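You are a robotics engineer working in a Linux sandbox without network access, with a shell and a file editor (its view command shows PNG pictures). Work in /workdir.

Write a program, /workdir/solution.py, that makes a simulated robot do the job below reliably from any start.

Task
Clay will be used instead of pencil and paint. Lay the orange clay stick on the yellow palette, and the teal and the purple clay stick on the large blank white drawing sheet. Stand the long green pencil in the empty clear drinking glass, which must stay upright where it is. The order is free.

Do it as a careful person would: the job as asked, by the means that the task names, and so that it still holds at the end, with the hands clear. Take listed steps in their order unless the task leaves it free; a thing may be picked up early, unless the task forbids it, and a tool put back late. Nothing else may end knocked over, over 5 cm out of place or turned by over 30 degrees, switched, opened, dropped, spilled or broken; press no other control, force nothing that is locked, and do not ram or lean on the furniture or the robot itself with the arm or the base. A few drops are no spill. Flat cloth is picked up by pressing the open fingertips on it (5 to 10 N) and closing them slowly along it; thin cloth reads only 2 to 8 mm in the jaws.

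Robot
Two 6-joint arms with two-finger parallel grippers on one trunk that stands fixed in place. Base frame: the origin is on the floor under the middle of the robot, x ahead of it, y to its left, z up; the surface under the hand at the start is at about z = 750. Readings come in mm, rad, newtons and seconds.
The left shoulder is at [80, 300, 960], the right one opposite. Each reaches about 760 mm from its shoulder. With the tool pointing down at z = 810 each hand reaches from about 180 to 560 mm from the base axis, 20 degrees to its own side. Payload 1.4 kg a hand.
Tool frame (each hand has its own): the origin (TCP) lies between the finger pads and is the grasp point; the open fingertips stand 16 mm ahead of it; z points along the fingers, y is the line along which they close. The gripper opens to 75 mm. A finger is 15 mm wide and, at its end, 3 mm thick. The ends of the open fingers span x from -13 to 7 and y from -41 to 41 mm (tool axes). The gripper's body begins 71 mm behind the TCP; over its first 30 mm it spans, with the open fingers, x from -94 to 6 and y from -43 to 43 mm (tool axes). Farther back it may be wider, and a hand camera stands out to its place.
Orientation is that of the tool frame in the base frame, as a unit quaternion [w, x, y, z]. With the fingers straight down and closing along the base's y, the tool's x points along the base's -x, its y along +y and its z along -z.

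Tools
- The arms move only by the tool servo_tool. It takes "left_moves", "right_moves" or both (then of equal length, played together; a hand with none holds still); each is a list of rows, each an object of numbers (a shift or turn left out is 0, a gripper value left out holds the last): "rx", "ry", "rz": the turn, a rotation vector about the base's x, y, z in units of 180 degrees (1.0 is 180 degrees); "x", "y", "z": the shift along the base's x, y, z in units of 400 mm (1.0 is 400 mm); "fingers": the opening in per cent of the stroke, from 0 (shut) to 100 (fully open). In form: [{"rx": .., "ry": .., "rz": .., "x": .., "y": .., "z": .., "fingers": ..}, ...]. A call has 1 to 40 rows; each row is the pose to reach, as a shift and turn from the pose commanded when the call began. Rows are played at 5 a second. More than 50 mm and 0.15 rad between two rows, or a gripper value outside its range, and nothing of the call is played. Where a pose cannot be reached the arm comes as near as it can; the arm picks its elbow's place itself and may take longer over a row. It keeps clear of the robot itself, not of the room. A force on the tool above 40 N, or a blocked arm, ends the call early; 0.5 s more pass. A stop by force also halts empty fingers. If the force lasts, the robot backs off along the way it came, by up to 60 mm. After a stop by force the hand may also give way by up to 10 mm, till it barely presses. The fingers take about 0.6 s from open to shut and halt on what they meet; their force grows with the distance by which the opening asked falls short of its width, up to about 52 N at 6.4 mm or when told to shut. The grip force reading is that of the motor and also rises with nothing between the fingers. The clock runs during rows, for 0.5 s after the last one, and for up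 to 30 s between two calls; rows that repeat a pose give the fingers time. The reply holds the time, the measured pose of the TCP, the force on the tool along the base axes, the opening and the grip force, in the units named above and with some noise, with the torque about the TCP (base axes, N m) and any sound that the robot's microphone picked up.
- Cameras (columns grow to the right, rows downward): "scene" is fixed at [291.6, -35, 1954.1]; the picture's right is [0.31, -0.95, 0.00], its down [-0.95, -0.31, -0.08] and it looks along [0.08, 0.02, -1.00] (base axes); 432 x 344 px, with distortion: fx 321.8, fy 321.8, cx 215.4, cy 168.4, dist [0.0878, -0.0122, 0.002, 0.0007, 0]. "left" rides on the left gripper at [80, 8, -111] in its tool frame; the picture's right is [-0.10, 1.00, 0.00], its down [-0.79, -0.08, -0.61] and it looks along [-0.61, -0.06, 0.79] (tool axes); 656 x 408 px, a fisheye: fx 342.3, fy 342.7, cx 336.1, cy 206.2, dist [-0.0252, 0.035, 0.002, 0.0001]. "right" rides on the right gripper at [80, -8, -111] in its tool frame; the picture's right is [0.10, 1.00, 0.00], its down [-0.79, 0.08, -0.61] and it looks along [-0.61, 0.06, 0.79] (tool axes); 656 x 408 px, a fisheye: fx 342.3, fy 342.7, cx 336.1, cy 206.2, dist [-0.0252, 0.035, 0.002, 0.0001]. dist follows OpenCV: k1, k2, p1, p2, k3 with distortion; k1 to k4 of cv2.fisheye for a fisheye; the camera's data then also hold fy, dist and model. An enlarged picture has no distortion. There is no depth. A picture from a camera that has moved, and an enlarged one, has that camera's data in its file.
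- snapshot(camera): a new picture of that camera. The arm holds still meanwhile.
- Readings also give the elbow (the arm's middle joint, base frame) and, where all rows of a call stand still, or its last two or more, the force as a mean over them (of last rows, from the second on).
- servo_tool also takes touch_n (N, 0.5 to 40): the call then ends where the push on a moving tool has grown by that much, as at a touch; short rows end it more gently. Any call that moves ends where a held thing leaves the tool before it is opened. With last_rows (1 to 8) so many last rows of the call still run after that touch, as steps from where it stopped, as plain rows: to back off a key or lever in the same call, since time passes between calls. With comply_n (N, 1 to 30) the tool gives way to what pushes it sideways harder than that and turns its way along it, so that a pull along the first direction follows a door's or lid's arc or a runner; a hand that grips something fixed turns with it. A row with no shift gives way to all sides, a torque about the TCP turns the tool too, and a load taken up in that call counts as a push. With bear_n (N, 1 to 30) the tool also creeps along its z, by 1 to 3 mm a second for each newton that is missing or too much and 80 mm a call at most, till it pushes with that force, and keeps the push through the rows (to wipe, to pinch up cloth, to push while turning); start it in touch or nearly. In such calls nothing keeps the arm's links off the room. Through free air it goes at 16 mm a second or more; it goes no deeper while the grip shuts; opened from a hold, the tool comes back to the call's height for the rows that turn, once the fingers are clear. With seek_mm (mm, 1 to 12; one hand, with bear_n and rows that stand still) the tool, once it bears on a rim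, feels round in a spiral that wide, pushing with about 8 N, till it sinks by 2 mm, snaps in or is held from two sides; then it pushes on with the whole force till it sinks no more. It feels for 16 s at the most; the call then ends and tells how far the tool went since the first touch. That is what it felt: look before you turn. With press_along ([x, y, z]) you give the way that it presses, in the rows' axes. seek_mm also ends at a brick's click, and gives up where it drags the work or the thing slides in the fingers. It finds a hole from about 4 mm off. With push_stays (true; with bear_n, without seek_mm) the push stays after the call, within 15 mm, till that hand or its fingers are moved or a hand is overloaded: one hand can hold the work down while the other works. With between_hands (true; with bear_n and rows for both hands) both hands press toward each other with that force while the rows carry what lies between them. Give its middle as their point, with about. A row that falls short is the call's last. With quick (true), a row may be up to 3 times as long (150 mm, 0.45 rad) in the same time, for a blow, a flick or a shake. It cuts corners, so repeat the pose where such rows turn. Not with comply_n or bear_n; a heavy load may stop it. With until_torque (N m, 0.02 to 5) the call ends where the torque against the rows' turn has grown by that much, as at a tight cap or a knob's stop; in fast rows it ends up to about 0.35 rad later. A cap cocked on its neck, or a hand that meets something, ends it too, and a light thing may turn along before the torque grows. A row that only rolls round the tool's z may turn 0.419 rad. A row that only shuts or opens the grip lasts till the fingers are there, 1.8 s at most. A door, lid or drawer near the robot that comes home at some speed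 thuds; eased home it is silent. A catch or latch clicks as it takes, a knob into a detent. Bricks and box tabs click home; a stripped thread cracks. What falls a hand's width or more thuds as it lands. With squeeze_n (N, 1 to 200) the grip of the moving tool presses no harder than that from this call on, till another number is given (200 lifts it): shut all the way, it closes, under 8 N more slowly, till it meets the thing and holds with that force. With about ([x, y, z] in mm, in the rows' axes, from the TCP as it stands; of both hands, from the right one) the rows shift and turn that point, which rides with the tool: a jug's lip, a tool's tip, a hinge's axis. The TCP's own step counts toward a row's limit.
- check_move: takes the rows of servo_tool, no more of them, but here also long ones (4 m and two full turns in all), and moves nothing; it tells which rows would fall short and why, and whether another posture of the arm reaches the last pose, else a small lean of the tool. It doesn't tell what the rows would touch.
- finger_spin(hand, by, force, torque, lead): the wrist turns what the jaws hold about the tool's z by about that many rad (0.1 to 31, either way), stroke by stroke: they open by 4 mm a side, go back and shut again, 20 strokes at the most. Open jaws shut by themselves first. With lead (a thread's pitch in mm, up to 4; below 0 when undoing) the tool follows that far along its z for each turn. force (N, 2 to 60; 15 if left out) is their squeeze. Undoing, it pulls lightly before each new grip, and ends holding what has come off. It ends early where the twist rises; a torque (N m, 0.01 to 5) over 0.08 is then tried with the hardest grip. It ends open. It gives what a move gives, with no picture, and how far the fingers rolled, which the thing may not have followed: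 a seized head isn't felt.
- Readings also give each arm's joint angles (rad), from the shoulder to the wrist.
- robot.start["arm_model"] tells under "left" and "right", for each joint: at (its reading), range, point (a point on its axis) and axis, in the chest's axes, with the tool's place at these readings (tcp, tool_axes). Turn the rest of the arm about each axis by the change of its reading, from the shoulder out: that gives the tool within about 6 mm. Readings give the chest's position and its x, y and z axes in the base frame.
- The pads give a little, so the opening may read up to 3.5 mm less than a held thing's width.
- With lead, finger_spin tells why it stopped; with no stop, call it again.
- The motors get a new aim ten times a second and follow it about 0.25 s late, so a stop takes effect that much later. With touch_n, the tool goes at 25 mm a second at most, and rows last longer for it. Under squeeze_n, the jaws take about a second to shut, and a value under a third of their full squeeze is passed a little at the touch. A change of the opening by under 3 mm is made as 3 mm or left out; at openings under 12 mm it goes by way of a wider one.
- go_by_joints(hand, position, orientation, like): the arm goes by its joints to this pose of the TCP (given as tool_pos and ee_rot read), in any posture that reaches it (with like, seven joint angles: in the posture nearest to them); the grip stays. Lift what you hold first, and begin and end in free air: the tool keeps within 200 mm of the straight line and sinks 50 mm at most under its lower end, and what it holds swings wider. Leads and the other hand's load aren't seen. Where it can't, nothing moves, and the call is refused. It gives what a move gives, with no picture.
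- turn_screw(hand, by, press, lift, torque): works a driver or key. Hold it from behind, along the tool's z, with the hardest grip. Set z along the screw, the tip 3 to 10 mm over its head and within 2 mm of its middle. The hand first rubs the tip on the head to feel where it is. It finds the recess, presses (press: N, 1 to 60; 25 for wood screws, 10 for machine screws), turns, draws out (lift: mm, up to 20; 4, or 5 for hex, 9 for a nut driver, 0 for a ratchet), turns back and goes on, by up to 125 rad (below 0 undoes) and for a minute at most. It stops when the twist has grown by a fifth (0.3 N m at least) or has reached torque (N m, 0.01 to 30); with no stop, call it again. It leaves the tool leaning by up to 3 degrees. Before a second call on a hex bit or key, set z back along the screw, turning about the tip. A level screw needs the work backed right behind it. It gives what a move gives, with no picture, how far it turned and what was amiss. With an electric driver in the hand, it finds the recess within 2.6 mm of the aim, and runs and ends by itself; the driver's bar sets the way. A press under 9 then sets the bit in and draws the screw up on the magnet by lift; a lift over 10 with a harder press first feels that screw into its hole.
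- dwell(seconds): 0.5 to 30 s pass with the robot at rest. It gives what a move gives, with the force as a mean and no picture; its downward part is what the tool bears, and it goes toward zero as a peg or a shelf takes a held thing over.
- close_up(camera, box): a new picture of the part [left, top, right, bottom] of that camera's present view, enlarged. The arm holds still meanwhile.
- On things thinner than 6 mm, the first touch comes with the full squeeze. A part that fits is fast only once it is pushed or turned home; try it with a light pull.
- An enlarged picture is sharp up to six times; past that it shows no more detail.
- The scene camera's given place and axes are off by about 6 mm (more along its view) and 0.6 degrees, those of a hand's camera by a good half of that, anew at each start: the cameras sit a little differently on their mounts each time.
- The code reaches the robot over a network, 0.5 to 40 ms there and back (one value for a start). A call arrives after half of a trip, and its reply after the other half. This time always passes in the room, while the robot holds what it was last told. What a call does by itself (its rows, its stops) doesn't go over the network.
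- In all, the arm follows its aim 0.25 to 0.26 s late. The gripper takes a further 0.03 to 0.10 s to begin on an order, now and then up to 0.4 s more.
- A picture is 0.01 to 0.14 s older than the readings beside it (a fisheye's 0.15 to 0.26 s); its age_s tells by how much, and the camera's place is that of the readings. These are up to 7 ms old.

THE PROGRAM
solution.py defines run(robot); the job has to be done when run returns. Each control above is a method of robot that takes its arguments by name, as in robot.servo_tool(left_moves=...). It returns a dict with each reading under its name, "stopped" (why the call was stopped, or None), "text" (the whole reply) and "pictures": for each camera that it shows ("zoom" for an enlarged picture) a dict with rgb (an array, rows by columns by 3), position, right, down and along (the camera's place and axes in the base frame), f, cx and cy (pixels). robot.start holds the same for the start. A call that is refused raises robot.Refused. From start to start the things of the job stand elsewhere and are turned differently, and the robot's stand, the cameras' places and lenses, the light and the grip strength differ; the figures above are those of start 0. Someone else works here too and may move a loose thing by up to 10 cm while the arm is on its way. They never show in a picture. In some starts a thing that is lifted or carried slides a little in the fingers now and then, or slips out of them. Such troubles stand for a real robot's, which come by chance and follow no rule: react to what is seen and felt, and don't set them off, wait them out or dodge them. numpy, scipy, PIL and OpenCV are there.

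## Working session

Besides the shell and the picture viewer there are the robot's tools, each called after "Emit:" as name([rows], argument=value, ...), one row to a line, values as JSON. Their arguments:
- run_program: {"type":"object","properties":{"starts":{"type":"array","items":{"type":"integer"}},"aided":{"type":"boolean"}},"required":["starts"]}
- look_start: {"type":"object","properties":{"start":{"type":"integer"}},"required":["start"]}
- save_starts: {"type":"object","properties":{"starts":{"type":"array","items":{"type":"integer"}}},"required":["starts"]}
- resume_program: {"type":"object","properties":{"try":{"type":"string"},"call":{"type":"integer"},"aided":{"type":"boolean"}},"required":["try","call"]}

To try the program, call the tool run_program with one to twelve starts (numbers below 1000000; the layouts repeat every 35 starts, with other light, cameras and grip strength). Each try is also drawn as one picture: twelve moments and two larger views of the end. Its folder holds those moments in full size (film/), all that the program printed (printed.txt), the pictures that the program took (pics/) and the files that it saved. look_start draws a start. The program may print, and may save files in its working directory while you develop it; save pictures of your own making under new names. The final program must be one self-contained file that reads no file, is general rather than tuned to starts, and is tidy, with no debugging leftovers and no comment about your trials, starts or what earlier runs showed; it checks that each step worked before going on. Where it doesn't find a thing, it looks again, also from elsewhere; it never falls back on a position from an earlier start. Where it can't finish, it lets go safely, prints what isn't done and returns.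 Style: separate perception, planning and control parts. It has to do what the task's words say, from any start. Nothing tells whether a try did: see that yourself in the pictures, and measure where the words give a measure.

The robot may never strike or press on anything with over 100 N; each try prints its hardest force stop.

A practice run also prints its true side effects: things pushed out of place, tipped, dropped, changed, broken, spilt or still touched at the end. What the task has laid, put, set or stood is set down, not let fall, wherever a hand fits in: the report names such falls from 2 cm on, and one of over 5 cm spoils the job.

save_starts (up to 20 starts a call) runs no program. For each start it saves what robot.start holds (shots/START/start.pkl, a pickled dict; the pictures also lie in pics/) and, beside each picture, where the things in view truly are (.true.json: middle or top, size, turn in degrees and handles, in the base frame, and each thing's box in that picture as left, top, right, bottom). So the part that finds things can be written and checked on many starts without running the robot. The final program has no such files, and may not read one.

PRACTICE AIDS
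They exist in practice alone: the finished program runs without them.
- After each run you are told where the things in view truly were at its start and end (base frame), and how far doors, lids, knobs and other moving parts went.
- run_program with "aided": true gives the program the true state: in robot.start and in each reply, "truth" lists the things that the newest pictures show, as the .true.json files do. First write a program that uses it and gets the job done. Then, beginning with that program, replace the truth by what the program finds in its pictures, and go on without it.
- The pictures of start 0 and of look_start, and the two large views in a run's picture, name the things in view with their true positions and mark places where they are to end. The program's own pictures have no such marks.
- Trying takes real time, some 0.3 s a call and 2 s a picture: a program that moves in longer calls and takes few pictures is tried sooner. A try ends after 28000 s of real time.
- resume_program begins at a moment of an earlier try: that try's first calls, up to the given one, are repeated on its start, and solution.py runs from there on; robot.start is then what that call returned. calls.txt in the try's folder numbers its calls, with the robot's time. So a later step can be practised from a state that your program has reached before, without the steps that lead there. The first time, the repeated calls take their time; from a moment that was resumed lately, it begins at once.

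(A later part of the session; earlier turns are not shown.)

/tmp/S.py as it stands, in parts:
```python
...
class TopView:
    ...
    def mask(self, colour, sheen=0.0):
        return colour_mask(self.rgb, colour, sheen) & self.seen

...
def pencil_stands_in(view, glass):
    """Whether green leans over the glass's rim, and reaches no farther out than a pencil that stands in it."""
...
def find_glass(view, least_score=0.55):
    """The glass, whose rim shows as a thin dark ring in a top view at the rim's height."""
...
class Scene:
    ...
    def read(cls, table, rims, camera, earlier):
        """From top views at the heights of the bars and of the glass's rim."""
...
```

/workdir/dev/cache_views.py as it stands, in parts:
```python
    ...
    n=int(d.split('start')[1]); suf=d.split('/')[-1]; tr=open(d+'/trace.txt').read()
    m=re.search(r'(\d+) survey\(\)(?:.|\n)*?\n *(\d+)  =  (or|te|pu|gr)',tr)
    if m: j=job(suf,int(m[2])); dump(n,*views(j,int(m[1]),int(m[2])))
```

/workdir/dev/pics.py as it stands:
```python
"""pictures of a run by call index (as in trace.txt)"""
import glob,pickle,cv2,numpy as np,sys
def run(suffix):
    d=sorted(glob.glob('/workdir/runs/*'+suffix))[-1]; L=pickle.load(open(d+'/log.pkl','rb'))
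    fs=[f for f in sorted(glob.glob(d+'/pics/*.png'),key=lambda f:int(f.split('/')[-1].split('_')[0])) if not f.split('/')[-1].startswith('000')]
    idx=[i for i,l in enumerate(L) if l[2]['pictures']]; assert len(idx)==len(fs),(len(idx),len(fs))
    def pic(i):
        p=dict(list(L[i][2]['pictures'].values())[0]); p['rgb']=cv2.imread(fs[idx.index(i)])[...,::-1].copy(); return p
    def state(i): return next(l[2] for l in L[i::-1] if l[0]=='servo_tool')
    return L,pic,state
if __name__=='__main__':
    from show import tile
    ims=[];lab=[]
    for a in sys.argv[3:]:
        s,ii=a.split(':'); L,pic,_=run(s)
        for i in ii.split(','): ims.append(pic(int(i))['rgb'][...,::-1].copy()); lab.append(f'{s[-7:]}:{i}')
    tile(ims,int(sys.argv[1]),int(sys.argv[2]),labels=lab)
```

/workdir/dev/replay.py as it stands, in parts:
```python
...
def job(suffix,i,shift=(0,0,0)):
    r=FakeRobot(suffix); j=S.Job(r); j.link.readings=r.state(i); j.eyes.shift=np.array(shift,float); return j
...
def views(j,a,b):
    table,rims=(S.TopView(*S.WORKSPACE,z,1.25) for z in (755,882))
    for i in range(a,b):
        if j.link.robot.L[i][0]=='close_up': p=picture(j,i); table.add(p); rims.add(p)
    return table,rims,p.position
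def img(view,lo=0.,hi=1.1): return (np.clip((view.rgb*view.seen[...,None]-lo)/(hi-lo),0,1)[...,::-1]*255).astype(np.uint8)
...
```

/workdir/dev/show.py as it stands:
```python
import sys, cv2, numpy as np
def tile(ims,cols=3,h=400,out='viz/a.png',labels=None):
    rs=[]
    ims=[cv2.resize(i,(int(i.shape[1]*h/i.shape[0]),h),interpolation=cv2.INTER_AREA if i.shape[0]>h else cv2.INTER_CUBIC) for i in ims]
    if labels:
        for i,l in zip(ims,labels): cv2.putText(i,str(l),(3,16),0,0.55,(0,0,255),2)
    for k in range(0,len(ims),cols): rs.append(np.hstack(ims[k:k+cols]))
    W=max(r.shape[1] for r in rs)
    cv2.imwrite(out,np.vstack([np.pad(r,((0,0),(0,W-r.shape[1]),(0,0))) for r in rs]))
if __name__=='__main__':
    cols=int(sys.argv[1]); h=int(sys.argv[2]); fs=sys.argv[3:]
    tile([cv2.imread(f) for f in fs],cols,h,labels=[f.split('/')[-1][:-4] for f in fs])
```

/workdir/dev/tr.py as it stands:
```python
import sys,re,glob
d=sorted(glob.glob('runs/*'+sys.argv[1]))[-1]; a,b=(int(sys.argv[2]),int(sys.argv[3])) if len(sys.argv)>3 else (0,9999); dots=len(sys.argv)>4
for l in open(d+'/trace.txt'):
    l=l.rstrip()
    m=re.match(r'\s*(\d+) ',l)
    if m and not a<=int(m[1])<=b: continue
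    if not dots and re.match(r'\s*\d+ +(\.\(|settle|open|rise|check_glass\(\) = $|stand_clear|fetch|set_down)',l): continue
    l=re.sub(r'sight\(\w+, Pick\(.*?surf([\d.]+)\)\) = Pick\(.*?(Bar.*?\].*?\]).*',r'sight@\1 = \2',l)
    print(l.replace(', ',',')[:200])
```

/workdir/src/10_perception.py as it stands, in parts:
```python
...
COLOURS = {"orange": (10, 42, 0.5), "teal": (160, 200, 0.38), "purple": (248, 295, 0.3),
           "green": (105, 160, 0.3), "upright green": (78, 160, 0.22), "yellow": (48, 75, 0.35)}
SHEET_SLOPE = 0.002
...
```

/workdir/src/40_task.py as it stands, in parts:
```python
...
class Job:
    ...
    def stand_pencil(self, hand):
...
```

Emit:
run_program(starts=[106,91,72,70,76,96,57,104])

```text
start 106: the program ran to its end; ended at 574 s after 331 calls; force stops 0; side effects: none; picture: runs/011_start106/film.png
truly, at the start (base frame, mm): clay stick middle [530.0, 190.0, 755.0]; paint palette middle [472.0, -65.0, 756.0], turned 22.0 degrees; clay stick middle [450.0, 430.0, 755.0]; drawing sheet middle [269.0, 360.0, 750.0], its own corners [[360.0, 518.0, 750.0], [151.0, 498.0, 750.0], [179.0, 202.0, 750.0], [388.0, 222.0, 750.0]], 100% lying open; clay stick middle [220.0, 560.0, 755.0]; pencil middle [375.0, 179.0, 753.0], turned 3.0 degrees; water glass middle [509.0, 247.0, 816.0], turned -10.0 degrees; mobile phone middle [374.0, 107.0, 754.0], turned -173.0 degrees; phone power button middle [366.0, 71.0, 754.0], slid to -0.0 (shut 0.0, open 1.0); phone volume button middle [336.0, 67.0, 754.0], slid to -0.0 (shut 0.0, open 1.0); sketch book middle [480.0, -592.0, 959.0], turned 92.0 degrees; sketch book middle [510.0, -598.0, 941.0], turned 90.0 degrees; paper sheet middle [566.0, 579.0, 751.0],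 its own corners [[685.0, 717.0, 750.0], [475.0, 737.0, 751.0], [449.0, 441.0, 755.0], [657.0, 421.0, 750.0]], 100% lying open; paper sheet middle [630.0, 555.0, 750.0], its own corners [[754.0, 688.0, 750.0], [546.0, 717.0, 751.0], [505.0, 423.0, 750.0], [713.0, 394.0, 750.0]], 100% lying open; pale paper sheet middle [486.0, 635.0, 750.0], its own corners [[637.0, 736.0, 750.0], [441.0, 811.0, 750.0], [334.0, 534.0, 750.0], [530.0, 458.0, 750.0]], 100% lying open; paint box middle [735.0, 305.0, 758.0], turned 92.0 degrees
truly, at the end (base frame, mm): clay stick middle [463.0, -94.0, 767.0]; paint palette middle [472.0, -65.0, 756.0], turned 22.0 degrees; clay stick middle [292.0, 305.0, 755.0]; drawing sheet middle [269.0, 360.0, 750.0], its own corners [[360.0, 518.0, 750.0], [151.0, 498.0, 750.0], [179.0, 202.0, 750.0], [388.0, 222.0, 750.0]], 100% lying open; clay stick middle [278.0, 410.0, 755.0]; pencil middle [502.0, 262.0, 847.0], turned -56.0 degrees; water glass middle [509.0, 247.0, 816.0], turned -10.0 degrees; mobile phone middle [374.0, 107.0, 754.0], turned -173.0 degrees; modelling clay box middle [394.0, 670.0, 760.0], turned -175.0 degrees; clay tray middle [394.0, 670.0, 754.0], slid to -0.0 (shut 0.0, open 150.0)
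truly, parts that move: phone power button slides from 0 (shut) to 1 (open) mm: -0 at the start, -0 to -0 on the way, -0 at the end; phone volume button slides from 0 (shut) to 1 (open) mm: -0 at the start, -0 to -0 on the way, -0 at the end; clay tray slides from 0 (shut) to 150 (open) mm: -0 at the start, -0 to -0 on the way, -0 at the end; clay box flap turns from 0 (shut) to 170 (open) degrees: 0 at the start, 0 to 0 on the way, 0 at the end
Looking again, as the pencil is not to be seen.
Looking again, as the pencil is not to be seen.
Not done: the pencil has not been seen at the glass.
calls 331 real 795s

start 91: the program ran to its end; ended at 337 s after 249 calls; force stops 0; side effects: none; picture: runs/011_start91/film.png
truly, at the start (base frame, mm): clay stick middle [509.0, -170.0, 755.0]; paint palette middle [322.0, -284.0, 756.0], turned 8.0 degrees; clay stick middle [622.0, 57.0, 755.0]; drawing sheet middle [445.0, 135.0, 750.0], its own corners [[621.0, 182.0, 750.0], [459.0, 316.0, 750.0], [270.0, 87.0, 750.0], [431.0, -47.0, 750.0]], 100% lying open; clay stick middle [552.0, 311.0, 755.0]; pencil middle [400.0, -69.0, 753.0], turned 141.0 degrees; water glass middle [543.0, -117.0, 816.0], turned -49.0 degrees; phone power button middle [309.0, -138.0, 754.0], slid to -0.0 (shut 0.0, open 1.0); mobile phone middle [340.0, -118.0, 754.0], turned 142.0 degrees; water jug middle [624.0, -370.0, 815.0], turned 175.0 degrees; phone volume button middle [285.0, -120.0, 754.0], slid to -0.0 (shut 0.0, open 1.0); paint box middle [736.0, -234.0, 758.0], turned 47.0 degrees; modelling clay box middle [752.0, 266.0, 760.0], turned 140.0 degrees; clay tray middle [752.0, 266.0, 754.0], slid to -0.0 (shut 0.0, open 150.0); pale paper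 sheet middle [792.0, 176.0, 750.0], its own corners [[971.0, 140.0, 750.0], [885.0, 332.0, 750.0], [614.0, 212.0, 750.0], [699.0, 20.0, 750.0]], 100% lying open; clay box flap middle [813.0, 215.0, 759.0], turned to 0.0 degrees (shut 0.0, open 170.0)
truly, at the end (base frame, mm): clay stick middle [312.0, -301.0, 767.0]; paint palette middle [330.0, -286.0, 756.0], turned 8.0 degrees; clay stick middle [445.0, 123.0, 755.0]; drawing sheet middle [443.0, 126.0, 750.0], its own corners [[616.0, 182.0, 750.0], [448.0, 308.0, 750.0], [270.0, 70.0, 750.0], [439.0, -56.0, 750.0]], 100% lying open; clay stick middle [492.0, 182.0, 755.0]; pencil middle [545.0, -100.0, 848.0], turned 70.0 degrees; water glass middle [543.0, -117.0, 816.0], turned -49.0 degrees; mobile phone middle [340.0, -118.0, 754.0], turned 142.0 degrees; water jug middle [624.0, -370.0, 815.0], turned 175.0 degrees
truly, parts that move: phone power button slides from 0 (shut) to 1 (open) mm: -0 at the start, -0 to -0 on the way, -0 at the end; phone volume button slides from 0 (shut) to 1 (open) mm: -0 at the start, -0 to -0 on the way, -0 at the end; clay tray slides from 0 (shut) to 150 (open) mm: -0 at the start, -0 to -0 on the way, -0 at the end; clay box flap turns from 0 (shut) to 170 (open) degrees: 0 at the start, 0 to 0 on the way, 0 at the end
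Looking again, as the teal clay stick lies elsewhere than expected.
Looking again, as the orange clay stick lies elsewhere than expected.
Looking again, as the pencil lies elsewhere than expected.
calls 249 real 550s

start 72: the program ran to its end; ended at 374 s after 329 calls; force stops 0; side effects: none; picture: runs/011_start72/film.png
truly, at the start (base frame, mm): clay stick middle [474.0, -205.0, 755.0]; paint palette middle [372.0, -320.0, 756.0], turned 45.0 degrees; clay stick middle [587.0, 21.0, 755.0]; drawing sheet middle [410.0, 99.0, 750.0], its own corners [[585.0, 147.0, 750.0], [423.0, 281.0, 750.0], [234.0, 52.0, 750.0], [396.0, -82.0, 750.0]], 100% lying open; clay stick middle [516.0, 276.0, 755.0]; pencil middle [545.0, -66.0, 753.0], turned 126.0 degrees; water glass middle [518.0, -159.0, 816.0], turned 116.0 degrees; water jug middle [589.0, -405.0, 815.0], turned 175.0 degrees; mobile phone middle [305.0, -153.0, 754.0], turned 142.0 degrees; phone power button middle [273.0, -174.0, 754.0], slid to -0.0 (shut 0.0, open 1.0); phone volume button middle [250.0, -155.0, 754.0], slid to -0.0 (shut 0.0, open 1.0); paint box middle [700.0, -269.0, 758.0], turned 47.0 degrees; modelling clay box middle [717.0, 231.0, 760.0], turned 140.0 degrees; clay tray middle [717.0, 230.0, 754.0], slid to -0.0 (shut 0.0, open 150.0); pale paper sheet middle [757.0, 141.0, 750.0], its own corners [[935.0, 105.0, 750.0], [850.0, 297.0, 750.0], [579.0, 176.0, 750.0], [664.0, -16.0, 750.0]], 100% lying open; clay box flap middle [778.0, 180.0, 759.0], turned to 0.0 degrees (shut 0.0, open 170.0)
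truly, at the end (base frame, mm): clay stick middle [376.0, -344.0, 767.0]; paint palette middle [372.0, -320.0, 756.0], turned 45.0 degrees; clay stick middle [398.0, 69.0, 755.0]; drawing sheet middle [407.0, 85.0, 750.0], its own corners [[577.0, 151.0, 750.0], [401.0, 267.0, 750.0], [238.0, 19.0, 750.0], [413.0, -97.0, 750.0]], 100% lying open; clay stick middle [437.0, 145.0, 755.0]; pencil middle [514.0, -143.0, 848.0], turned 112.0 degrees; water glass middle [518.0, -159.0, 816.0], turned 116.0 degrees; phone volume button middle [250.0, -155.0, 754.0], slid to -0.0 (shut 0.0, open 1.0); mobile phone middle [305.0, -153.0, 754.0], turned 142.0 degrees; water jug middle [589.0, -405.0, 815.0], turned 175.0 degrees
truly, parts that move: phone power button slides from 0 (shut) to 1 (open) mm: -0 at the start, -0 to -0 on the way, -0 at the end; phone volume button slides from 0 (shut) to 1 (open) mm: -0 at the start, -0 to -0 on the way, -0 at the end; clay tray slides from 0 (shut) to 150 (open) mm: -0 at the start, -0 to -0 on the way, -0 at the end; clay box flap turns from 0 (shut) to 170 (open) degrees: 0 at the start, 0 to 0 on the way, 0 at the end
Looking again, as the teal clay stick lies elsewhere than expected.
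Looking again, as the orange clay stick lies elsewhere than expected.
Looking again, as a move was stopped: stopped in row 3 (right hand): the held thing left the tool; the commanded pose is now the measured one.
Looking again, as a move was stopped: stopped in row 6 (right hand): the held thing left the tool; the commanded pose is now the measured one.
Looking again, as a move was stopped: stopped in row 3 (right hand): the held thing left the tool; the commanded pose is now the measured one.
calls 329 real 605s

start 70: the program ran to its end; ended at 337 s after 270 calls; force stops 0; side effects: none; picture: runs/011_start70/film.png
truly, at the start (base frame, mm): clay stick middle [474.0, -205.0, 755.0]; paint palette middle [300.0, -334.0, 756.0], turned 17.0 degrees; clay stick middle [587.0, 21.0, 755.0]; drawing sheet middle [410.0, 99.0, 750.0], its own corners [[585.0, 147.0, 750.0], [423.0, 281.0, 750.0], [234.0, 52.0, 750.0], [396.0, -82.0, 750.0]], 100% lying open; clay stick middle [516.0, 276.0, 755.0]; pencil middle [487.0, -59.0, 753.0], turned 49.0 degrees; water glass middle [526.0, -167.0, 816.0], turned 55.0 degrees; mobile phone middle [305.0, -153.0, 754.0], turned 142.0 degrees; water jug middle [589.0, -405.0, 815.0], turned 175.0 degrees; phone power button middle [273.0, -174.0, 754.0], slid to -0.0 (shut 0.0, open 1.0); phone volume button middle [250.0, -155.0, 754.0], slid to -0.0 (shut 0.0, open 1.0); paint box middle [700.0, -269.0, 758.0], turned 47.0 degrees; modelling clay box middle [717.0, 231.0, 760.0], turned 140.0 degrees; clay tray middle [717.0, 230.0, 754.0], slid to -0.0 (shut 0.0, open 150.0); pale paper sheet middle [757.0, 141.0, 750.0], its own corners [[935.0, 105.0, 750.0], [850.0, 297.0, 750.0], [579.0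, 176.0, 750.0], [664.0, -16.0, 750.0]], 100% lying open; clay box flap middle [778.0, 180.0, 759.0], turned to 0.0 degrees (shut 0.0, open 170.0)
truly, at the end (base frame, mm): clay stick middle [296.0, -354.0, 767.0]; paint palette middle [299.0, -334.0, 756.0], turned 17.0 degrees; clay stick middle [399.0, 91.0, 755.0]; drawing sheet middle [417.0, 98.0, 750.0], its own corners [[593.0, 147.0, 750.0], [430.0, 280.0, 750.0], [242.0, 50.0, 750.0], [405.0, -83.0, 750.0]], 100% lying open; clay stick middle [463.0, 145.0, 755.0]; pencil middle [542.0, -159.0, 848.0], turned -162.0 degrees; water glass middle [526.0, -167.0, 816.0], turned 54.0 degrees; phone volume button middle [250.0, -155.0, 754.0], slid to -0.0 (shut 0.0, open 1.0); mobile phone middle [305.0, -153.0, 754.0], turned 142.0 degrees; water jug middle [589.0, -405.0, 815.0], turned 175.0 degrees
truly, parts that move: phone power button slides from 0 (shut) to 1 (open) mm: -0 at the start, -0 to -0 on the way, -0 at the end; phone volume button slides from 0 (shut) to 1 (open) mm: -0 at the start, -0 to -0 on the way, -0 at the end; clay tray slides from 0 (shut) to 150 (open) mm: -0 at the start, -0 to -0 on the way, 0 at the end; clay box flap turns from 0 (shut) to 170 (open) degrees: 0 at the start, 0 to 0 on the way, 0 at the end
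Looking again, as the orange clay stick lies elsewhere than expected.
Looking again, as the orange clay stick lies elsewhere than expected.
Looking again, as the orange clay stick lies elsewhere than expected.
Looking again, as the orange clay stick lies elsewhere than expected.
Looking again, as the orange clay stick lies elsewhere than expected.
Looking again, as the orange clay stick lies elsewhere than expected.
Looking again, as the pencil lies elsewhere than expected.
calls 270 real 613s

start 76: the program ran to its end; ended at 342 s after 320 calls; force stops 0; side effects: none; picture: runs/011_start76/film.png
truly, at the start (base frame, mm): clay stick middle [474.0, -205.0, 755.0]; paint palette middle [294.0, -322.0, 756.0], turned 116.0 degrees; clay stick middle [587.0, 21.0, 755.0]; drawing sheet middle [410.0, 99.0, 750.0], its own corners [[585.0, 147.0, 750.0], [423.0, 281.0, 750.0], [234.0, 52.0, 750.0], [396.0, -82.0, 750.0]], 100% lying open; clay stick middle [516.0, 276.0, 755.0]; pencil middle [515.0, -83.0, 753.0], turned -130.0 degrees; water glass middle [550.0, -161.0, 816.0], turned 1.0 degrees; mobile phone middle [305.0, -153.0, 754.0], turned 142.0 degrees; water jug middle [589.0, -405.0, 815.0], turned 175.0 degrees; phone power button middle [273.0, -174.0, 754.0], slid to -0.0 (shut 0.0, open 1.0); phone volume button middle [250.0, -155.0, 754.0], slid to -0.0 (shut 0.0, open 1.0); paint box middle [700.0, -269.0, 758.0], turned 47.0 degrees; modelling clay box middle [717.0, 231.0, 760.0], turned 140.0 degrees; pale paper sheet middle [757.0, 141.0, 750.0], its own corners [[935.0, 105.0, 750.0], [850.0, 297.0, 750.0], [579.0, 176.0, 750.0], [664.0, -16.0, 750.0]], 100% lying open; clay box flap middle [778.0, 180.0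, 759.0], turned to 0.0 degrees (shut 0.0, open 170.0); art brush middle [803.0, -293.0, 755.0], turned 47.0 degrees
truly, at the end (base frame, mm): clay stick middle [306.0, -320.0, 767.0]; paint palette middle [294.0, -320.0, 756.0], turned 116.0 degrees; clay stick middle [409.0, 94.0, 755.0]; drawing sheet middle [422.0, 109.0, 750.0], its own corners [[599.0, 154.0, 751.0], [439.0, 291.0, 750.0], [246.0, 65.0, 750.0], [405.0, -72.0, 750.0]], 100% lying open; clay stick middle [458.0, 152.0, 755.0]; pencil middle [534.0, -156.0, 848.0], turned 154.0 degrees; water glass middle [550.0, -161.0, 816.0], turned 1.0 degrees; phone volume button middle [250.0, -155.0, 754.0], slid to -0.0 (shut 0.0, open 1.0); mobile phone middle [305.0, -153.0, 754.0], turned 142.0 degrees; water jug middle [589.0, -405.0, 815.0], turned 175.0 degrees
truly, parts that move: phone power button slides from 0 (shut) to 1 (open) mm: -0 at the start, -0 to -0 on the way, -0 at the end; phone volume button slides from 0 (shut) to 1 (open) mm: -0 at the start, -0 to -0 on the way, -0 at the end; clay box flap turns from 0 (shut) to 170 (open) degrees: 0 at the start, 0 to 0 on the way, 0 at the end; clay tray slides from 0 (shut) to 150 (open) mm: -0 at the start, -0 to -0 on the way, -0 at the end
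Looking again, as the pencil lies elsewhere than expected.
Looking again, as there is no clear way.
Looking again, as there is no clear way.
Looking again, as there is no clear way.
Looking again, as the pencil lies elsewhere than expected.
Looking again, as there is no clear way.
calls 320 real 565s

start 96: the program ran to its end; ended at 484 s after 341 calls; force stops 0; side effects: none; picture: runs/011_start96/film.png
truly, at the start (base frame, mm): clay stick middle [509.0, -170.0, 755.0]; paint palette middle [272.0, -290.0, 756.0], turned -44.0 degrees; clay stick middle [622.0, 57.0, 755.0]; drawing sheet middle [445.0, 135.0, 750.0], its own corners [[621.0, 182.0, 750.0], [459.0, 316.0, 750.0], [270.0, 87.0, 750.0], [431.0, -47.0, 750.0]], 100% lying open; clay stick middle [552.0, 311.0, 755.0]; pencil middle [537.0, -53.0, 753.0], turned -122.0 degrees; water glass middle [591.0, -137.0, 816.0], turned 34.0 degrees; phone power button middle [309.0, -138.0, 754.0], slid to -0.0 (shut 0.0, open 1.0); mobile phone middle [340.0, -118.0, 754.0], turned 142.0 degrees; water jug middle [624.0, -370.0, 815.0], turned 175.0 degrees; phone volume button middle [285.0, -120.0, 754.0], slid to -0.0 (shut 0.0, open 1.0); modelling clay box middle [752.0, 266.0, 760.0], turned 140.0 degrees; paint box middle [736.0, -234.0, 758.0], turned 47.0 degrees; clay tray middle [752.0, 266.0, 754.0], slid to -0.0 (shut 0.0, open 150.0); pale paper sheet middle [792.0, 176.0, 750.0], its own corners [[971.0, 140.0, 750.0], [885.0, 332.0, 750.0], [614.0, 212.0, 750.0], [699.0, 20.0, 750.0]], 100% lying open; clay box flap middle [813.0, 215.0, 759.0], turned to 0.0 degrees (shut 0.0, open 170.0)
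truly, at the end (base frame, mm): clay stick middle [272.0, -285.0, 767.0]; paint palette middle [272.0, -290.0, 756.0], turned -44.0 degrees; clay stick middle [447.0, 123.0, 755.0]; drawing sheet middle [450.0, 116.0, 750.0], its own corners [[618.0, 186.0, 750.0], [440.0, 298.0, 750.0], [282.0, 47.0, 750.0], [459.0, -65.0, 750.0]], 100% lying open; clay stick middle [478.0, 176.0, 755.0]; pencil middle [576.0, -133.0, 848.0], turned 163.0 degrees; water glass middle [591.0, -137.0, 816.0], turned 34.0 degrees; mobile phone middle [340.0, -118.0, 754.0], turned 142.0 degrees; water jug middle [624.0, -370.0, 815.0], turned 175.0 degrees
truly, parts that move: phone power button slides from 0 (shut) to 1 (open) mm: -0 at the start, -0 to -0 on the way, -0 at the end; phone volume button slides from 0 (shut) to 1 (open) mm: -0 at the start, -0 to -0 on the way, -0 at the end; clay tray slides from 0 (shut) to 150 (open) mm: -0 at the start, -0 to -0 on the way, -0 at the end; clay box flap turns from 0 (shut) to 170 (open) degrees: 0 at the start, 0 to 0 on the way, 0 at the end
Looking again, as the teal clay stick lies elsewhere than expected.
Looking again, as the pencil is not to be seen.
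Looking again, as the pencil is not to be seen.
Not done: the pencil has not been seen at the glass.
calls 341 real 690s

start 57: the program ran to its end; ended at 367 s after 254 calls; force stops 0; side effects: amber sheet was pushed out of place; picture: runs/011_start57/film.png
truly, at the start (base frame, mm): clay stick middle [480.0, 240.0, 755.0]; paint palette middle [389.0, 22.0, 756.0], turned -76.0 degrees; clay stick middle [400.0, 480.0, 755.0]; drawing sheet middle [219.0, 410.0, 750.0], its own corners [[310.0, 568.0, 750.0], [101.0, 548.0, 750.0], [129.0, 252.0, 750.0], [338.0, 272.0, 750.0]], 100% lying open; clay stick middle [170.0, 610.0, 755.0]; pencil middle [473.0, 278.0, 753.0], turned 172.0 degrees; water glass middle [540.0, 379.0, 816.0], turned 56.0 degrees; mobile phone middle [324.0, 157.0, 754.0], turned -173.0 degrees; phone power button middle [316.0, 121.0, 754.0], slid to -0.0 (shut 0.0, open 1.0); sketch book middle [430.0, -542.0, 959.0], turned 92.0 degrees; sketch book middle [460.0, -548.0, 941.0], turned 90.0 degrees; water jug middle [703.0, 180.0, 815.0], turned -140.0 degrees; paint box middle [685.0, 355.0, 758.0], turned 92.0 degrees; paper sheet middle [516.0, 629.0, 751.0], its own corners [[635.0, 767.0, 750.0], [425.0, 787.0, 751.0], [399.0, 491.0, 755.0], [607.0, 471.0, 750.0]], 100% lying open; paper sheet middle [580.0, 605.0, 750.0], its own corners [[704.0, 738.0, 750.0], [496.0, 767.0, 751.0], [455.0, 473.0, 750.0], [663.0, 444.0, 750.0]], 100% lying open; pale paper sheet middle [436.0, 685.0, 750.0], its own corners [[587.0, 786.0, 750.0], [391.0, 861.0, 750.0], [284.0, 584.0, 750.0], [480.0, 508.0, 750.0]], 100% lying open
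truly, at the end (base frame, mm): clay stick middle [375.0, 23.0, 767.0]; paint palette middle [387.0, 24.0, 756.0], turned -76.0 degrees; clay stick middle [275.0, 354.0, 756.0]; drawing sheet middle [217.0, 403.0, 750.0], its own corners [[309.0, 560.0, 751.0], [99.0, 542.0, 750.0], [124.0, 246.0, 750.0], [334.0, 264.0, 750.0]], 100% lying open; clay stick middle [235.0, 468.0, 755.0]; pencil middle [531.0, 389.0, 847.0], turned 147.0 degrees; water glass middle [540.0, 379.0, 816.0], turned 56.0 degrees; mobile phone middle [324.0, 157.0, 754.0], turned -173.0 degrees; sea shell middle [185.0, -525.0, 946.0], turned 98.0 degrees; jar candle middle [295.0, -530.0, 979.0], turned 180.0 degrees; paper sheet middle [453.0, 528.0, 753.0], its own corners [[582.0, 656.0, 751.0], [375.0, 691.0, 751.0], [327.0, 400.0, 755.0], [513.0, 389.0, 813.0]], 100% lying open; sketch book middle [430.0, -542.0, 959.0], turned 92.0 degrees
truly, parts that move: phone power button slides from 0 (shut) to 1 (open) mm: -0 at the start, -0 to -0 on the way, -0 at the end; clay tray slides from 0 (shut) to 150 (open) mm: -0 at the start, -0 to -0 on the way, 0 at the end; clay box flap turns from 0 (shut) to 170 (open) degrees: 0 at the start, 0 to 0 on the way, 0 at the end; phone volume button slides from 0 (shut) to 1 (open) mm: -0 at the start, -0 to -0 on the way, -0 at the end
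Looking again, as the orange clay stick lies elsewhere than expected.
calls 254 real 832s

start 104: the program ran to its end; ended at 324 s after 270 calls; force stops 0; side effects: none; picture: runs/011_start104/film.png
truly, at the start (base frame, mm): clay stick middle [480.0, 240.0, 755.0]; paint palette middle [428.0, -21.0, 756.0], turned 1.0 degrees; clay stick middle [400.0, 480.0, 755.0]; drawing sheet middle [219.0, 410.0, 750.0], its own corners [[310.0, 568.0, 750.0], [101.0, 548.0, 750.0], [129.0, 252.0, 750.0], [338.0, 272.0, 750.0]], 100% lying open; clay stick middle [170.0, 610.0, 755.0]; pencil middle [488.0, 273.0, 753.0], turned 0.0 degrees; water glass middle [455.0, 406.0, 816.0], turned 97.0 degrees; mobile phone middle [324.0, 157.0, 754.0], turned -173.0 degrees; phone power button middle [316.0, 121.0, 754.0], slid to -0.0 (shut 0.0, open 1.0); sketch book middle [430.0, -542.0, 959.0], turned 92.0 degrees; sketch book middle [460.0, -548.0, 941.0], turned 90.0 degrees; water jug middle [703.0, 180.0, 815.0], turned -140.0 degrees; paint box middle [685.0, 355.0, 758.0], turned 92.0 degrees; paper sheet middle [516.0, 629.0, 751.0], its own corners [[635.0, 767.0, 750.0], [425.0, 787.0, 751.0], [399.0, 491.0, 755.0], [607.0, 471.0, 750.0]], 100% lying open; paper sheet middle [580.0, 605.0, 750.0], its own corners [[704.0, 738.0, 750.0], [496.0, 767.0, 751.0], [455.0, 473.0, 750.0], [663.0, 444.0, 750.0]], 100% lying open; pale paper sheet middle [436.0, 685.0, 750.0], its own corners [[587.0, 786.0, 750.0], [391.0, 861.0, 750.0], [284.0, 584.0, 750.0], [480.0, 508.0, 750.0]], 100% lying open
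truly, at the end (base frame, mm): clay stick middle [421.0, -12.0, 767.0]; paint palette middle [428.0, -21.0, 756.0], turned 1.0 degrees; clay stick middle [262.0, 432.0, 755.0]; drawing sheet middle [218.0, 416.0, 750.0], its own corners [[309.0, 574.0, 750.0], [100.0, 554.0, 750.0], [128.0, 258.0, 750.0], [337.0, 278.0, 750.0]], 100% lying open; clay stick middle [209.0, 505.0, 755.0]; pencil middle [471.0, 412.0, 847.0], turned -153.0 degrees; water glass middle [455.0, 406.0, 816.0], turned 97.0 degrees; mobile phone middle [324.0, 157.0, 754.0], turned -173.0 degrees
truly, parts that move: phone power button slides from 0 (shut) to 1 (open) mm: -0 at the start, -0 to -0 on the way, -0 at the end; clay tray slides from 0 (shut) to 150 (open) mm: -0 at the start, -0 to -0 on the way, -0 at the end; clay box flap turns from 0 (shut) to 170 (open) degrees: 0 at the start, 0 to 0 on the way, 0 at the end
Looking again, as the purple clay stick lies elsewhere than expected.
Looking again, as the orange clay stick lies elsewhere than expected.
Looking again, as the teal clay stick lies elsewhere than expected.
Looking again, as the pencil lies elsewhere than expected.
calls 270 real 498s
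```

```bash
cd /workdir; python dev/tr.py 011_start57 0 130 | cut -c1-210
```

```text
  2 survey()
 12  search_for_sheet()
 12   overlook([287.3,341.6,750.0],list)
 15    = TopView
 15  =  or[473.0,214.0] te[390.0,455.0] pu[157.0,584.0] gr[467.0,252.0] pa[363.0,-8.0] sh[224.0,384.0] V[533.8,356.2] V[684.5,137.1] stands=False
 15 choose() = Pick(purple,left,cost0.9,c99,Bar[157.5,583.9,755.0][0.99,0.1,0.0],s0 p-12 r0 y0 m13 surf750.0)
 16  travel(left,P[171.3,585.3,848.8]tilt12)
 17  sight@750.0 = Bar[168.8,599.7,751.7][1.0,0.07,0.0]
 18  check_glass() =
 21  sight@746.7 = Bar[172.9,601.8,750.9][1.0,0.08,0.0]
 22  touch_down(P[172.3,601.8,764.2]tilt12,4.5)
 30   = 5.5
 30  sight@751.3 = Bar[173.9,602.8,752.9][1.0,0.08,0.0]
 31  recalibrate([16.4,18.9,-2.1]) =
 35  grip(Bar[-4.8,0.0,12.6][-0.98,0.0,-0.21]) =  gap 18.9 F 3.9
 38 lay_stick(left)
 38  travel(left,P[237.0,469.4,800.4]tilt12)
 40  check_glass() =
 41   touch_down(P[237.0,469.4,768.4]tilt12,2.0)
 48    = 1.7
 50 survey()
 56  search_for_sheet()
 56   overlook([240.4,403.2,750.0],list)
 59    = TopView
 59   overlook([240.4,403.2,750.0],list)
 62    = TopView
 62   overlook([240.4,403.2,750.0],list)
 65    = TopView
 65   overlook([240.4,403.2,750.0],list)
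 68    = TopView
 68  =  or[490.0,233.0] te[407.0,474.0] pu[240.0,460.0] gr[483.0,271.0] pa[380.0,11.0] sh[215.0,400.0] V[550.0,375.0] V[701.0,156.2] stands=False
 68 choose() = Pick(orange,left,cost1.6,c53,Bar[489.7,232.5,755.0][0.99,0.1,0.0],s-8 p12 r0 y0 m13 surf750.0)
 69  travel(left,P[462.1,229.7,847.6]tilt12)
 70  sight@750.0 = Bar[480.6,248.1,752.3][1.0,0.09,0.0]
 73  recalibrate([-9.1,15.8,-0.0]) =
 73  !! the orange clay stick lies elsewhere than expected
 73 survey()
 79  search_for_sheet()
 79   overlook([206.1,416.1,750.0],list)
 82    = TopView
 82   overlook([206.1,416.1,750.0],list)
 84    = TopView
 84  =  or[481.0,248.0] te[397.0,490.0] pu[231.0,476.0] gr[474.0,287.0] pa[370.0,27.0] sh[208.0,417.0] V[540.0,391.2] V[691.9,172.0] stands=False
 84 choose() = Pick(orange,left,cost1.7,c53,Bar[480.5,248.4,755.0][1.0,0.1,0.0],s-8 p12 r0 y0 m13 surf750.0)
 85  travel(left,P[452.9,245.7,847.6]tilt12)
 86  sight@750.0 = Bar[479.5,245.5,751.8][1.0,0.07,0.0]
 87  check_glass() =
 91  sight@746.8 = Bar[482.6,245.4,749.8][1.0,0.09,0.0]
 92  touch_down(P[469.5,244.2,761.9]tilt12,4.5)
102   = 2.9
102  sight@747.7 = Bar[482.7,245.0,751.2][1.0,0.08,0.0]
103  recalibrate([2.2,-3.3,-3.8]) =
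107  grip(Bar[-6.2,0.0,13.7][-0.98,0.0,0.21]) =  gap 18.1 F 5.9
111 lay_stick(left)
111  travel(left,P[374.5,22.3,811.1]tilt12)
113  check_glass() =
114   touch_down(P[374.5,22.3,779.1]tilt12,2.0)
121    = 1.3
124 survey()
130  search_for_sheet()
130   overlook([210.4,413.8,750.0],list)
```

```bash
cd /workdir && python dev/tr.py 011_start57 130 200 d | grep -v -E "overlook|TopView|stand_clear|settle" | cut -c1-170 | head -70; python - <<'E'
import sys; sys.path[:0]=['dev']
from pics import run
L,pic,st=run('011_start57'); print([i for i,l in enumerate(L) if l[0]=='snapshot'])
E
```

```text
130  search_for_sheet()
130    .(path->P[218.8,408.9,980.1]tilt10) =  err[-2.4,0.1,0.9] at z981.0 F[0.5,0.2,1.5] gap 35.9
132     .(path->P[261.8,242.0,985.0]tilt0) =  err[-2.6,-0.2,-0.3] at z984.7 F[-3.6,1.2,-1.5] gap 35.9
133  =  or[376.0,22.0] te[400.0,486.0] pu[233.0,473.0] gr[476.0,284.0] pa[370.0,26.0] sh[219.0,419.0] V[542.5,387.5] V[694.0,168.7] stands=False
133 choose() = Pick(teal,left,cost1.8,c57,Bar[399.7,486.5,755.0][1.0,0.1,0.0],s0 p12 r0 y0 m13 surf750.0)
133 fetch(Pick(teal,left,cost1.8,c57,Bar[399.7,486.5,755.0][1.0,0.1,0.0],s0 p12 r0 y0 m13 surf750.0))
133  open(65.0) =  gap 64.8
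134  travel(left,P[380.0,484.5,847.6]tilt12)
134   .(path->P[380.0,484.5,847.6]tilt12) =  err[0.3,-2.0,2.9] at z850.5 F[-3.4,-2.3,0.5] gap 64.8
135  sight@750.0 = Bar[396.9,477.3,750.5][1.0,0.08,0.0]
136  check_glass() =
137  open(45.0) =  gap 44.0
138   .(P[388.8,476.6,788.3]tilt12,8.0) =  err[0.5,4.5,2.3] at z790.6 F[0.2,0.7,2.5] gap 44.0
139   .(P[388.8,476.6,788.3]tilt12,8.0) =  err[0.6,-0.2,-1.5] at z786.8 F[-0.7,0.5,2.3] gap 44.0
140  sight@745.5 = Bar[402.5,475.9,747.9][1.0,0.08,0.0]
141  touch_down(P[397.2,475.5,760.0]tilt12,4.5)
141    .(P[397.2,475.5,770.0]tilt12,8.0) =  err[-4.1,-2.8,-0.4] at z769.6 F[-3.3,-1.7,1.5] gap 44.0
142    .(P[397.2,475.5,770.0]tilt12,8.0) =  err[2.2,0.1,-0.4] at z769.6 F[-1.0,0.5,1.2] gap 44.0
143   .(P[398.3,475.5,766.6]tilt12,8.0) =  err[3.6,1.0,2.9] at z769.5 F[0.9,1.1,1.8] gap 44.0
144   .(P[401.9,476.5,766.5]tilt13,8.0) =  err[-0.2,-0.3,-0.3] at z766.2 F[0.6,0.6,2.2] gap 44.0
145   .(P[399.5,475.8,763.2]tilt13,8.0) =  err[1.1,0.4,0.3] at z763.5 F[2.5,1.7,2.8] gap 44.0
146   .(P[398.9,475.8,760.5]tilt13,8.0) =  err[1.4,1.1,2.4] at z762.9 F[2.9,1.5,5.1] gap 44.0
147   .(P[400.3,476.9,759.9]tilt13,8.0) =  err[0.0,0.1,3.0] at z762.9 F[1.7,0.8,5.8] gap 44.0
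148   .(P[400.3,477.0,759.9]tilt13,8.0) =  err[-0.1,0.0,2.9] at z762.8 F[1.6,0.8,7.4] gap 44.0
149   .(P[400.2,477.0,771.1]tilt13,8.0) =  err[0.1,0.0,-7.9] at z763.2 F[3.3,1.7,1.5] gap 44.0
150   = 2.8
150  sight@745.7 = Bar[401.4,477.5,750.2][1.0,0.08,0.0]
151  recalibrate([1.7,-8.9,-4.8]) =
151  rise_to(763.8)
151   .(P[400.3,477.0,765.2]tilt13,8.0) =  err[0.0,-0.3,-2.0] at z763.2 F[3.9,2.0,0.8] gap 44.0
152   .(P[400.3,476.7,765.2]tilt13,8.0) =  err[0.4,-0.8,-1.4] at z763.8 F[4.5,2.6,-0.9] gap 44.0
153  grip(Bar[1.5,0.0,12.0][0.98,0.0,-0.21]) =  gap 19.2 F 3.8
155   .(P[399.4,477.9,803.5]tilt13,8.0) =  err[-5.9,-3.3,-8.8] at z794.7 F[0.0,-0.5,-2.3] gap 19.2
156   .(P[399.4,477.9,803.5]tilt13,8.0) =  err[-1.5,-0.7,0.3] at z803.8 F[0.2,-0.6,-2.1] gap 19.2
157 lay_stick(left)
157  travel(left,P[276.7,352.6,799.1]tilt12)
157   .(path->P[276.7,352.6,799.1]tilt12) =  err[5.0,1.1,6.3] at z805.4 F[1.1,2.3,-1.4] gap 11.9
159  check_glass() =
160  set_down(left,P[276.7,352.6,767.1]tilt12)
160   touch_down(P[276.7,352.6,767.1]tilt12,2.0)
160     .(P[276.7,352.6,777.1]tilt12,8.0) =  err[0.5,-0.4,2.1] at z779.2 F[0.0,-0.6,2.2] gap 8.1
161    .(P[277.0,352.4,776.2]tilt13,8.0) =  err[-0.3,0.2,-0.2] at z776.0 F[1.0,-0.7,2.5] gap 8.1
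162    .(P[276.7,352.6,773.0]tilt13,8.0) =  err[-1.1,0.3,-0.7] at z772.3 F[0.9,-0.3,3.3] gap 8.1
163    .(P[276.2,352.7,769.3]tilt13,8.0) =  err[-0.4,0.3,0.3] at z769.6 F[-0.6,-0.9,2.1] gap 8.1
164    .(P[276.3,352.8,766.6]tilt13,8.0) =  err[-0.1,0.2,0.9] at z767.5 F[0.4,-0.9,3.6] gap 8.1
165    .(P[276.5,352.8,764.5]tilt13,8.0) =  err[0.6,-0.6,2.2] at z766.7 F[-3.7,0.2,8.8] gap 8.1
166    .(P[277.1,352.2,768.9]tilt13,8.0) =  err[-0.1,0.3,-2.1] at z766.8 F[-2.1,0.0,5.0] gap 7.8
167    = -0.4
167   open(25.8) =  gap 25.9
168    .(P[276.5,352.2,805.5]tilt12,8.0) =  err[-2.9,-0.9,-3.8] at z801.7 F[0.6,0.6,-2.6] gap 25.9
169 survey()
169   .(path->P[200.4,143.8,985.0]tilt0) =  err[3.4,0.4,1.9] at z986.9 F[-2.9,4.4,-3.7] gap 25.9
175  search_for_sheet()
175    .(path->P[228.9,405.6,980.1]tilt10) =  err[0.3,1.3,1.5] at z981.6 F[1.5,-0.2,0.3] gap 25.9
177     .(path->P[261.8,242.0,985.0]tilt0) =  err[-4.4,-1.7,-0.9] at z984.1 F[-2.7,1.4,-2.5] gap 25.9
178    .(path->P[195.7,367.6,974.9]tilt0) =  err[4.5,1.6,1.4] at z976.3 F[0.6,0.0,0.4] gap 25.9
180     .(path->P[261.8,242.0,985.0]tilt0) =  err[-4.1,0.4,-1.2] at z983.8 F[-3.5,1.9,-2.7] gap 25.9
181  =  or[378.0,13.0] te[277.0,350.0] pu[235.0,464.0] gr[478.0,275.0] pa[372.0,17.0] sh[216.0,405.0] V[545.0,378.8] V[695.7,159.9] stands=False
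181 choose() = Pick(green,left,cost39.9,c68,Bar[478.2,274.6,755.0][0.99,-0.12,-0.0],s-62 p32 r0 y0 m13 surf750.0)
181 fetch(Pick(green,left,cost39.9,c68,Bar[478.2,274.6,755.0][0.99,-0.12,-0.0],s-62 p32 r0 y0 m13 surf750.0))
181  open(54.0) =  gap 54.0
182  travel(left,P[372.1,287.9,838.6]tilt32)
182   .(path->P[372.1,287.9,838.6]tilt32) =  err[2.3,-3.7,4.2] at z842.8 F[0.1,-1.0,2.5] gap 54.0
183  sight@750.0 = Bar[472.6,283.3,752.8][0.99,-0.14,0.0]
184  check_glass() =
185  open(34.0) =  gap 32.9
186   .(P[396.0,293.9,790.4]tilt32,8.0) =  err[-5.0,1.4,-1.4] at z789.0 F[-3.7,-1.4,2.4] gap 32.9
187   .(P[396.0,293.9,790.4]tilt32,8.0) =  err[2.1,0.3,0.6] at z791.0 F[-2.9,0.6,2.1] gap 32.9
188  sight@749.3 = Bar[473.1,280.9,752.3][0.99,-0.15,0.0]
189  touch_down(P[404.0,291.2,766.1]tilt32,4.5)
[13, 17, 21, 30, 39, 57, 60, 63, 66, 70, 80, 83, 86, 91, 102, 112, 131, 135, 140, 150, 158, 176, 179, 183, 188, 199, 202, 211, 249, 252]
```

```bash
cd /workdir && python dev/pics.py 3 300 011_start57:135,140,150,158,176,183
```

```text
(no output)
```

View /workdir/viz/a.png

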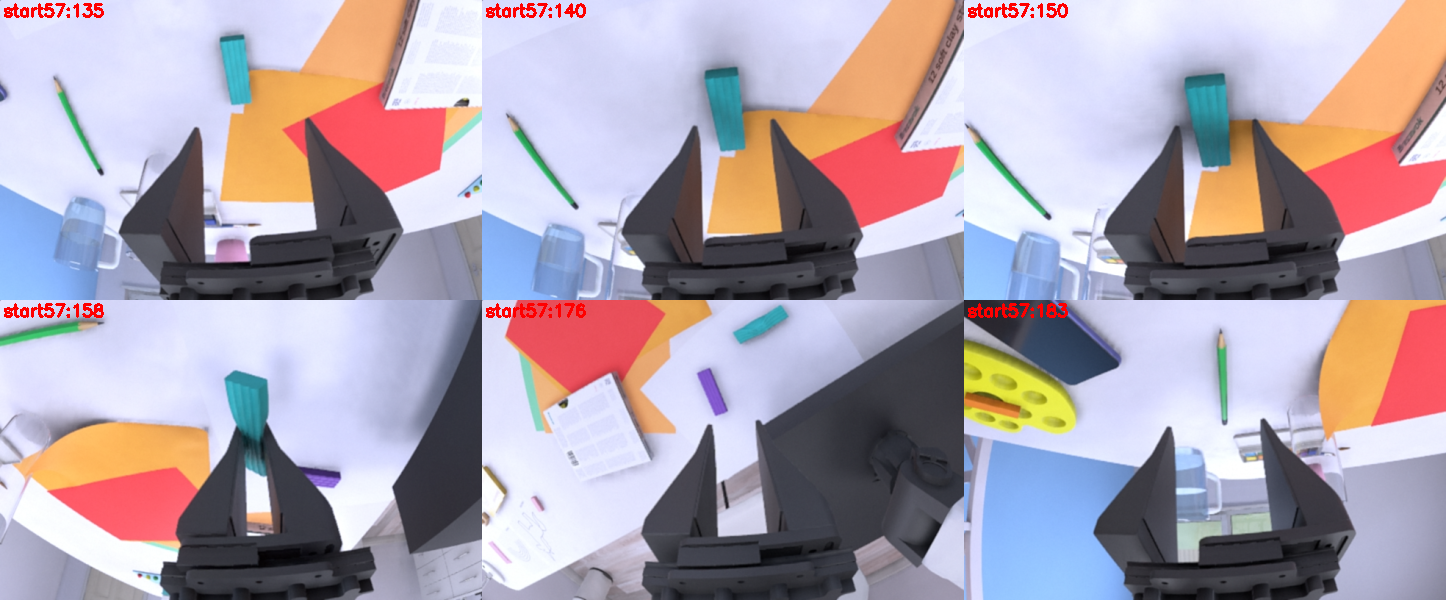

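```bash
cd /workdir && for r in 106 96; do python dev/tr.py 011_start$r | grep -A14 "stand_pencil" | cut -c1-190; done
```

```text
169 stand_pencil(right)
169  check_glass() =
170  travel(right,P[497.3,212.8,1079.5]tilt86)
173  measure(right)
174   find_end(Bar[506.8,236.0,1005.0][-0.0,0.18,-0.98]) = [500.9,246.8,931.7]
174   =  Bar[57.4,1.4,24.9][0.99,0.02,0.17] low [500.0,249.9,912.7] V[506.7,252.5]
174  measure(right)
175   find_end(Bar[504.2,234.9,1004.9][-0.04,0.16,-0.99]) = [500.9,246.7,931.4]
175   =  Bar[57.4,1.4,24.8][0.99,0.02,0.17] low [500.1,249.7,912.6] V[506.3,252.1]
183  touch_down(P[497.3,240.3,913.3]tilt80,2.0)
190   = 8.1
192 survey()
202  =  or[465.0,-99.0] te[286.0,308.0] pu[269.0,414.0] pa[476.0,-86.0] sh[263.0,364.0] V[506.2,251.2] V[746.4,113.6] stands=False
202 choose() =
202 search_for_bar(green)
189 stand_pencil(right)
189  check_glass() =
190  travel(right,P[537.4,-101.6,1083.8]tilt68)
193  measure(right)
194   find_end(Bar[565.4,-123.3,999.8][0.26,-0.18,-0.95]) = [584.1,-134.2,929.0]
194   =  Bar[-49.1,-0.5,57.4][-0.77,-0.01,0.63] low [589.2,-137.4,910.4] V[591.8,-139.0]
200  touch_down(P[570.5,-129.5,924.9]tilt55,2.0)
212   = -10.5
214 survey()
228  =  or[270.0,-288.0] te[448.0,124.0] pu[479.0,176.0] pa[253.0,-301.0] sh[449.0,116.0] V[591.2,-138.8] V[606.8,-376.8] stands=False
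228 choose() =
228 search_for_bar(green)
228  overlook([200.0,560.0,750.0],list) =
228  overlook([380.0,560.0,750.0],list) =
228  overlook([200.0,80.0,750.0],list)
```

```bash
cd /workdir && cat > /tmp/d.py <<'E'
import sys,re; sys.path[:0]=['dev']
from replay import *
from show import tile
ims=[];lab=[]
for suf in sys.argv[1:]:
    tr=open(f'runs/{suf}/trace.txt').read(); k=tr.rindex('stand_pencil(')
    m=re.search(r'(\d+) survey\(\)(?:.|\n)*?\n *(\d+)  =  (or|te|pu|gr)',tr[k:])
    j=job(suf,int(m[2])); t,r,cam=views(j,int(m[1]),int(m[2])); g=S.find_glass(r); c=np.round((g.rim-r.grid.corner)[:2]/r.step).astype(int)
    a=img(r)[c[0]-80:c[0]+80,c[1]-80:c[1]+80].copy(); mk=r.mask('upright green')[c[0]-80:c[0]+80,c[1]-80:c[1]+80]
    b=a.copy(); b[mk]=(0,0,255); ims+=[a,b]; lab+=[suf[-5:],str(S.pencil_stands_in(r,g))]
tile(ims,6,230,labels=lab)
E
python /tmp/d.py 011_start{106,96,91,72,70,76,57,104} 008_start{35,45,69}
```

```text
(no output)
```

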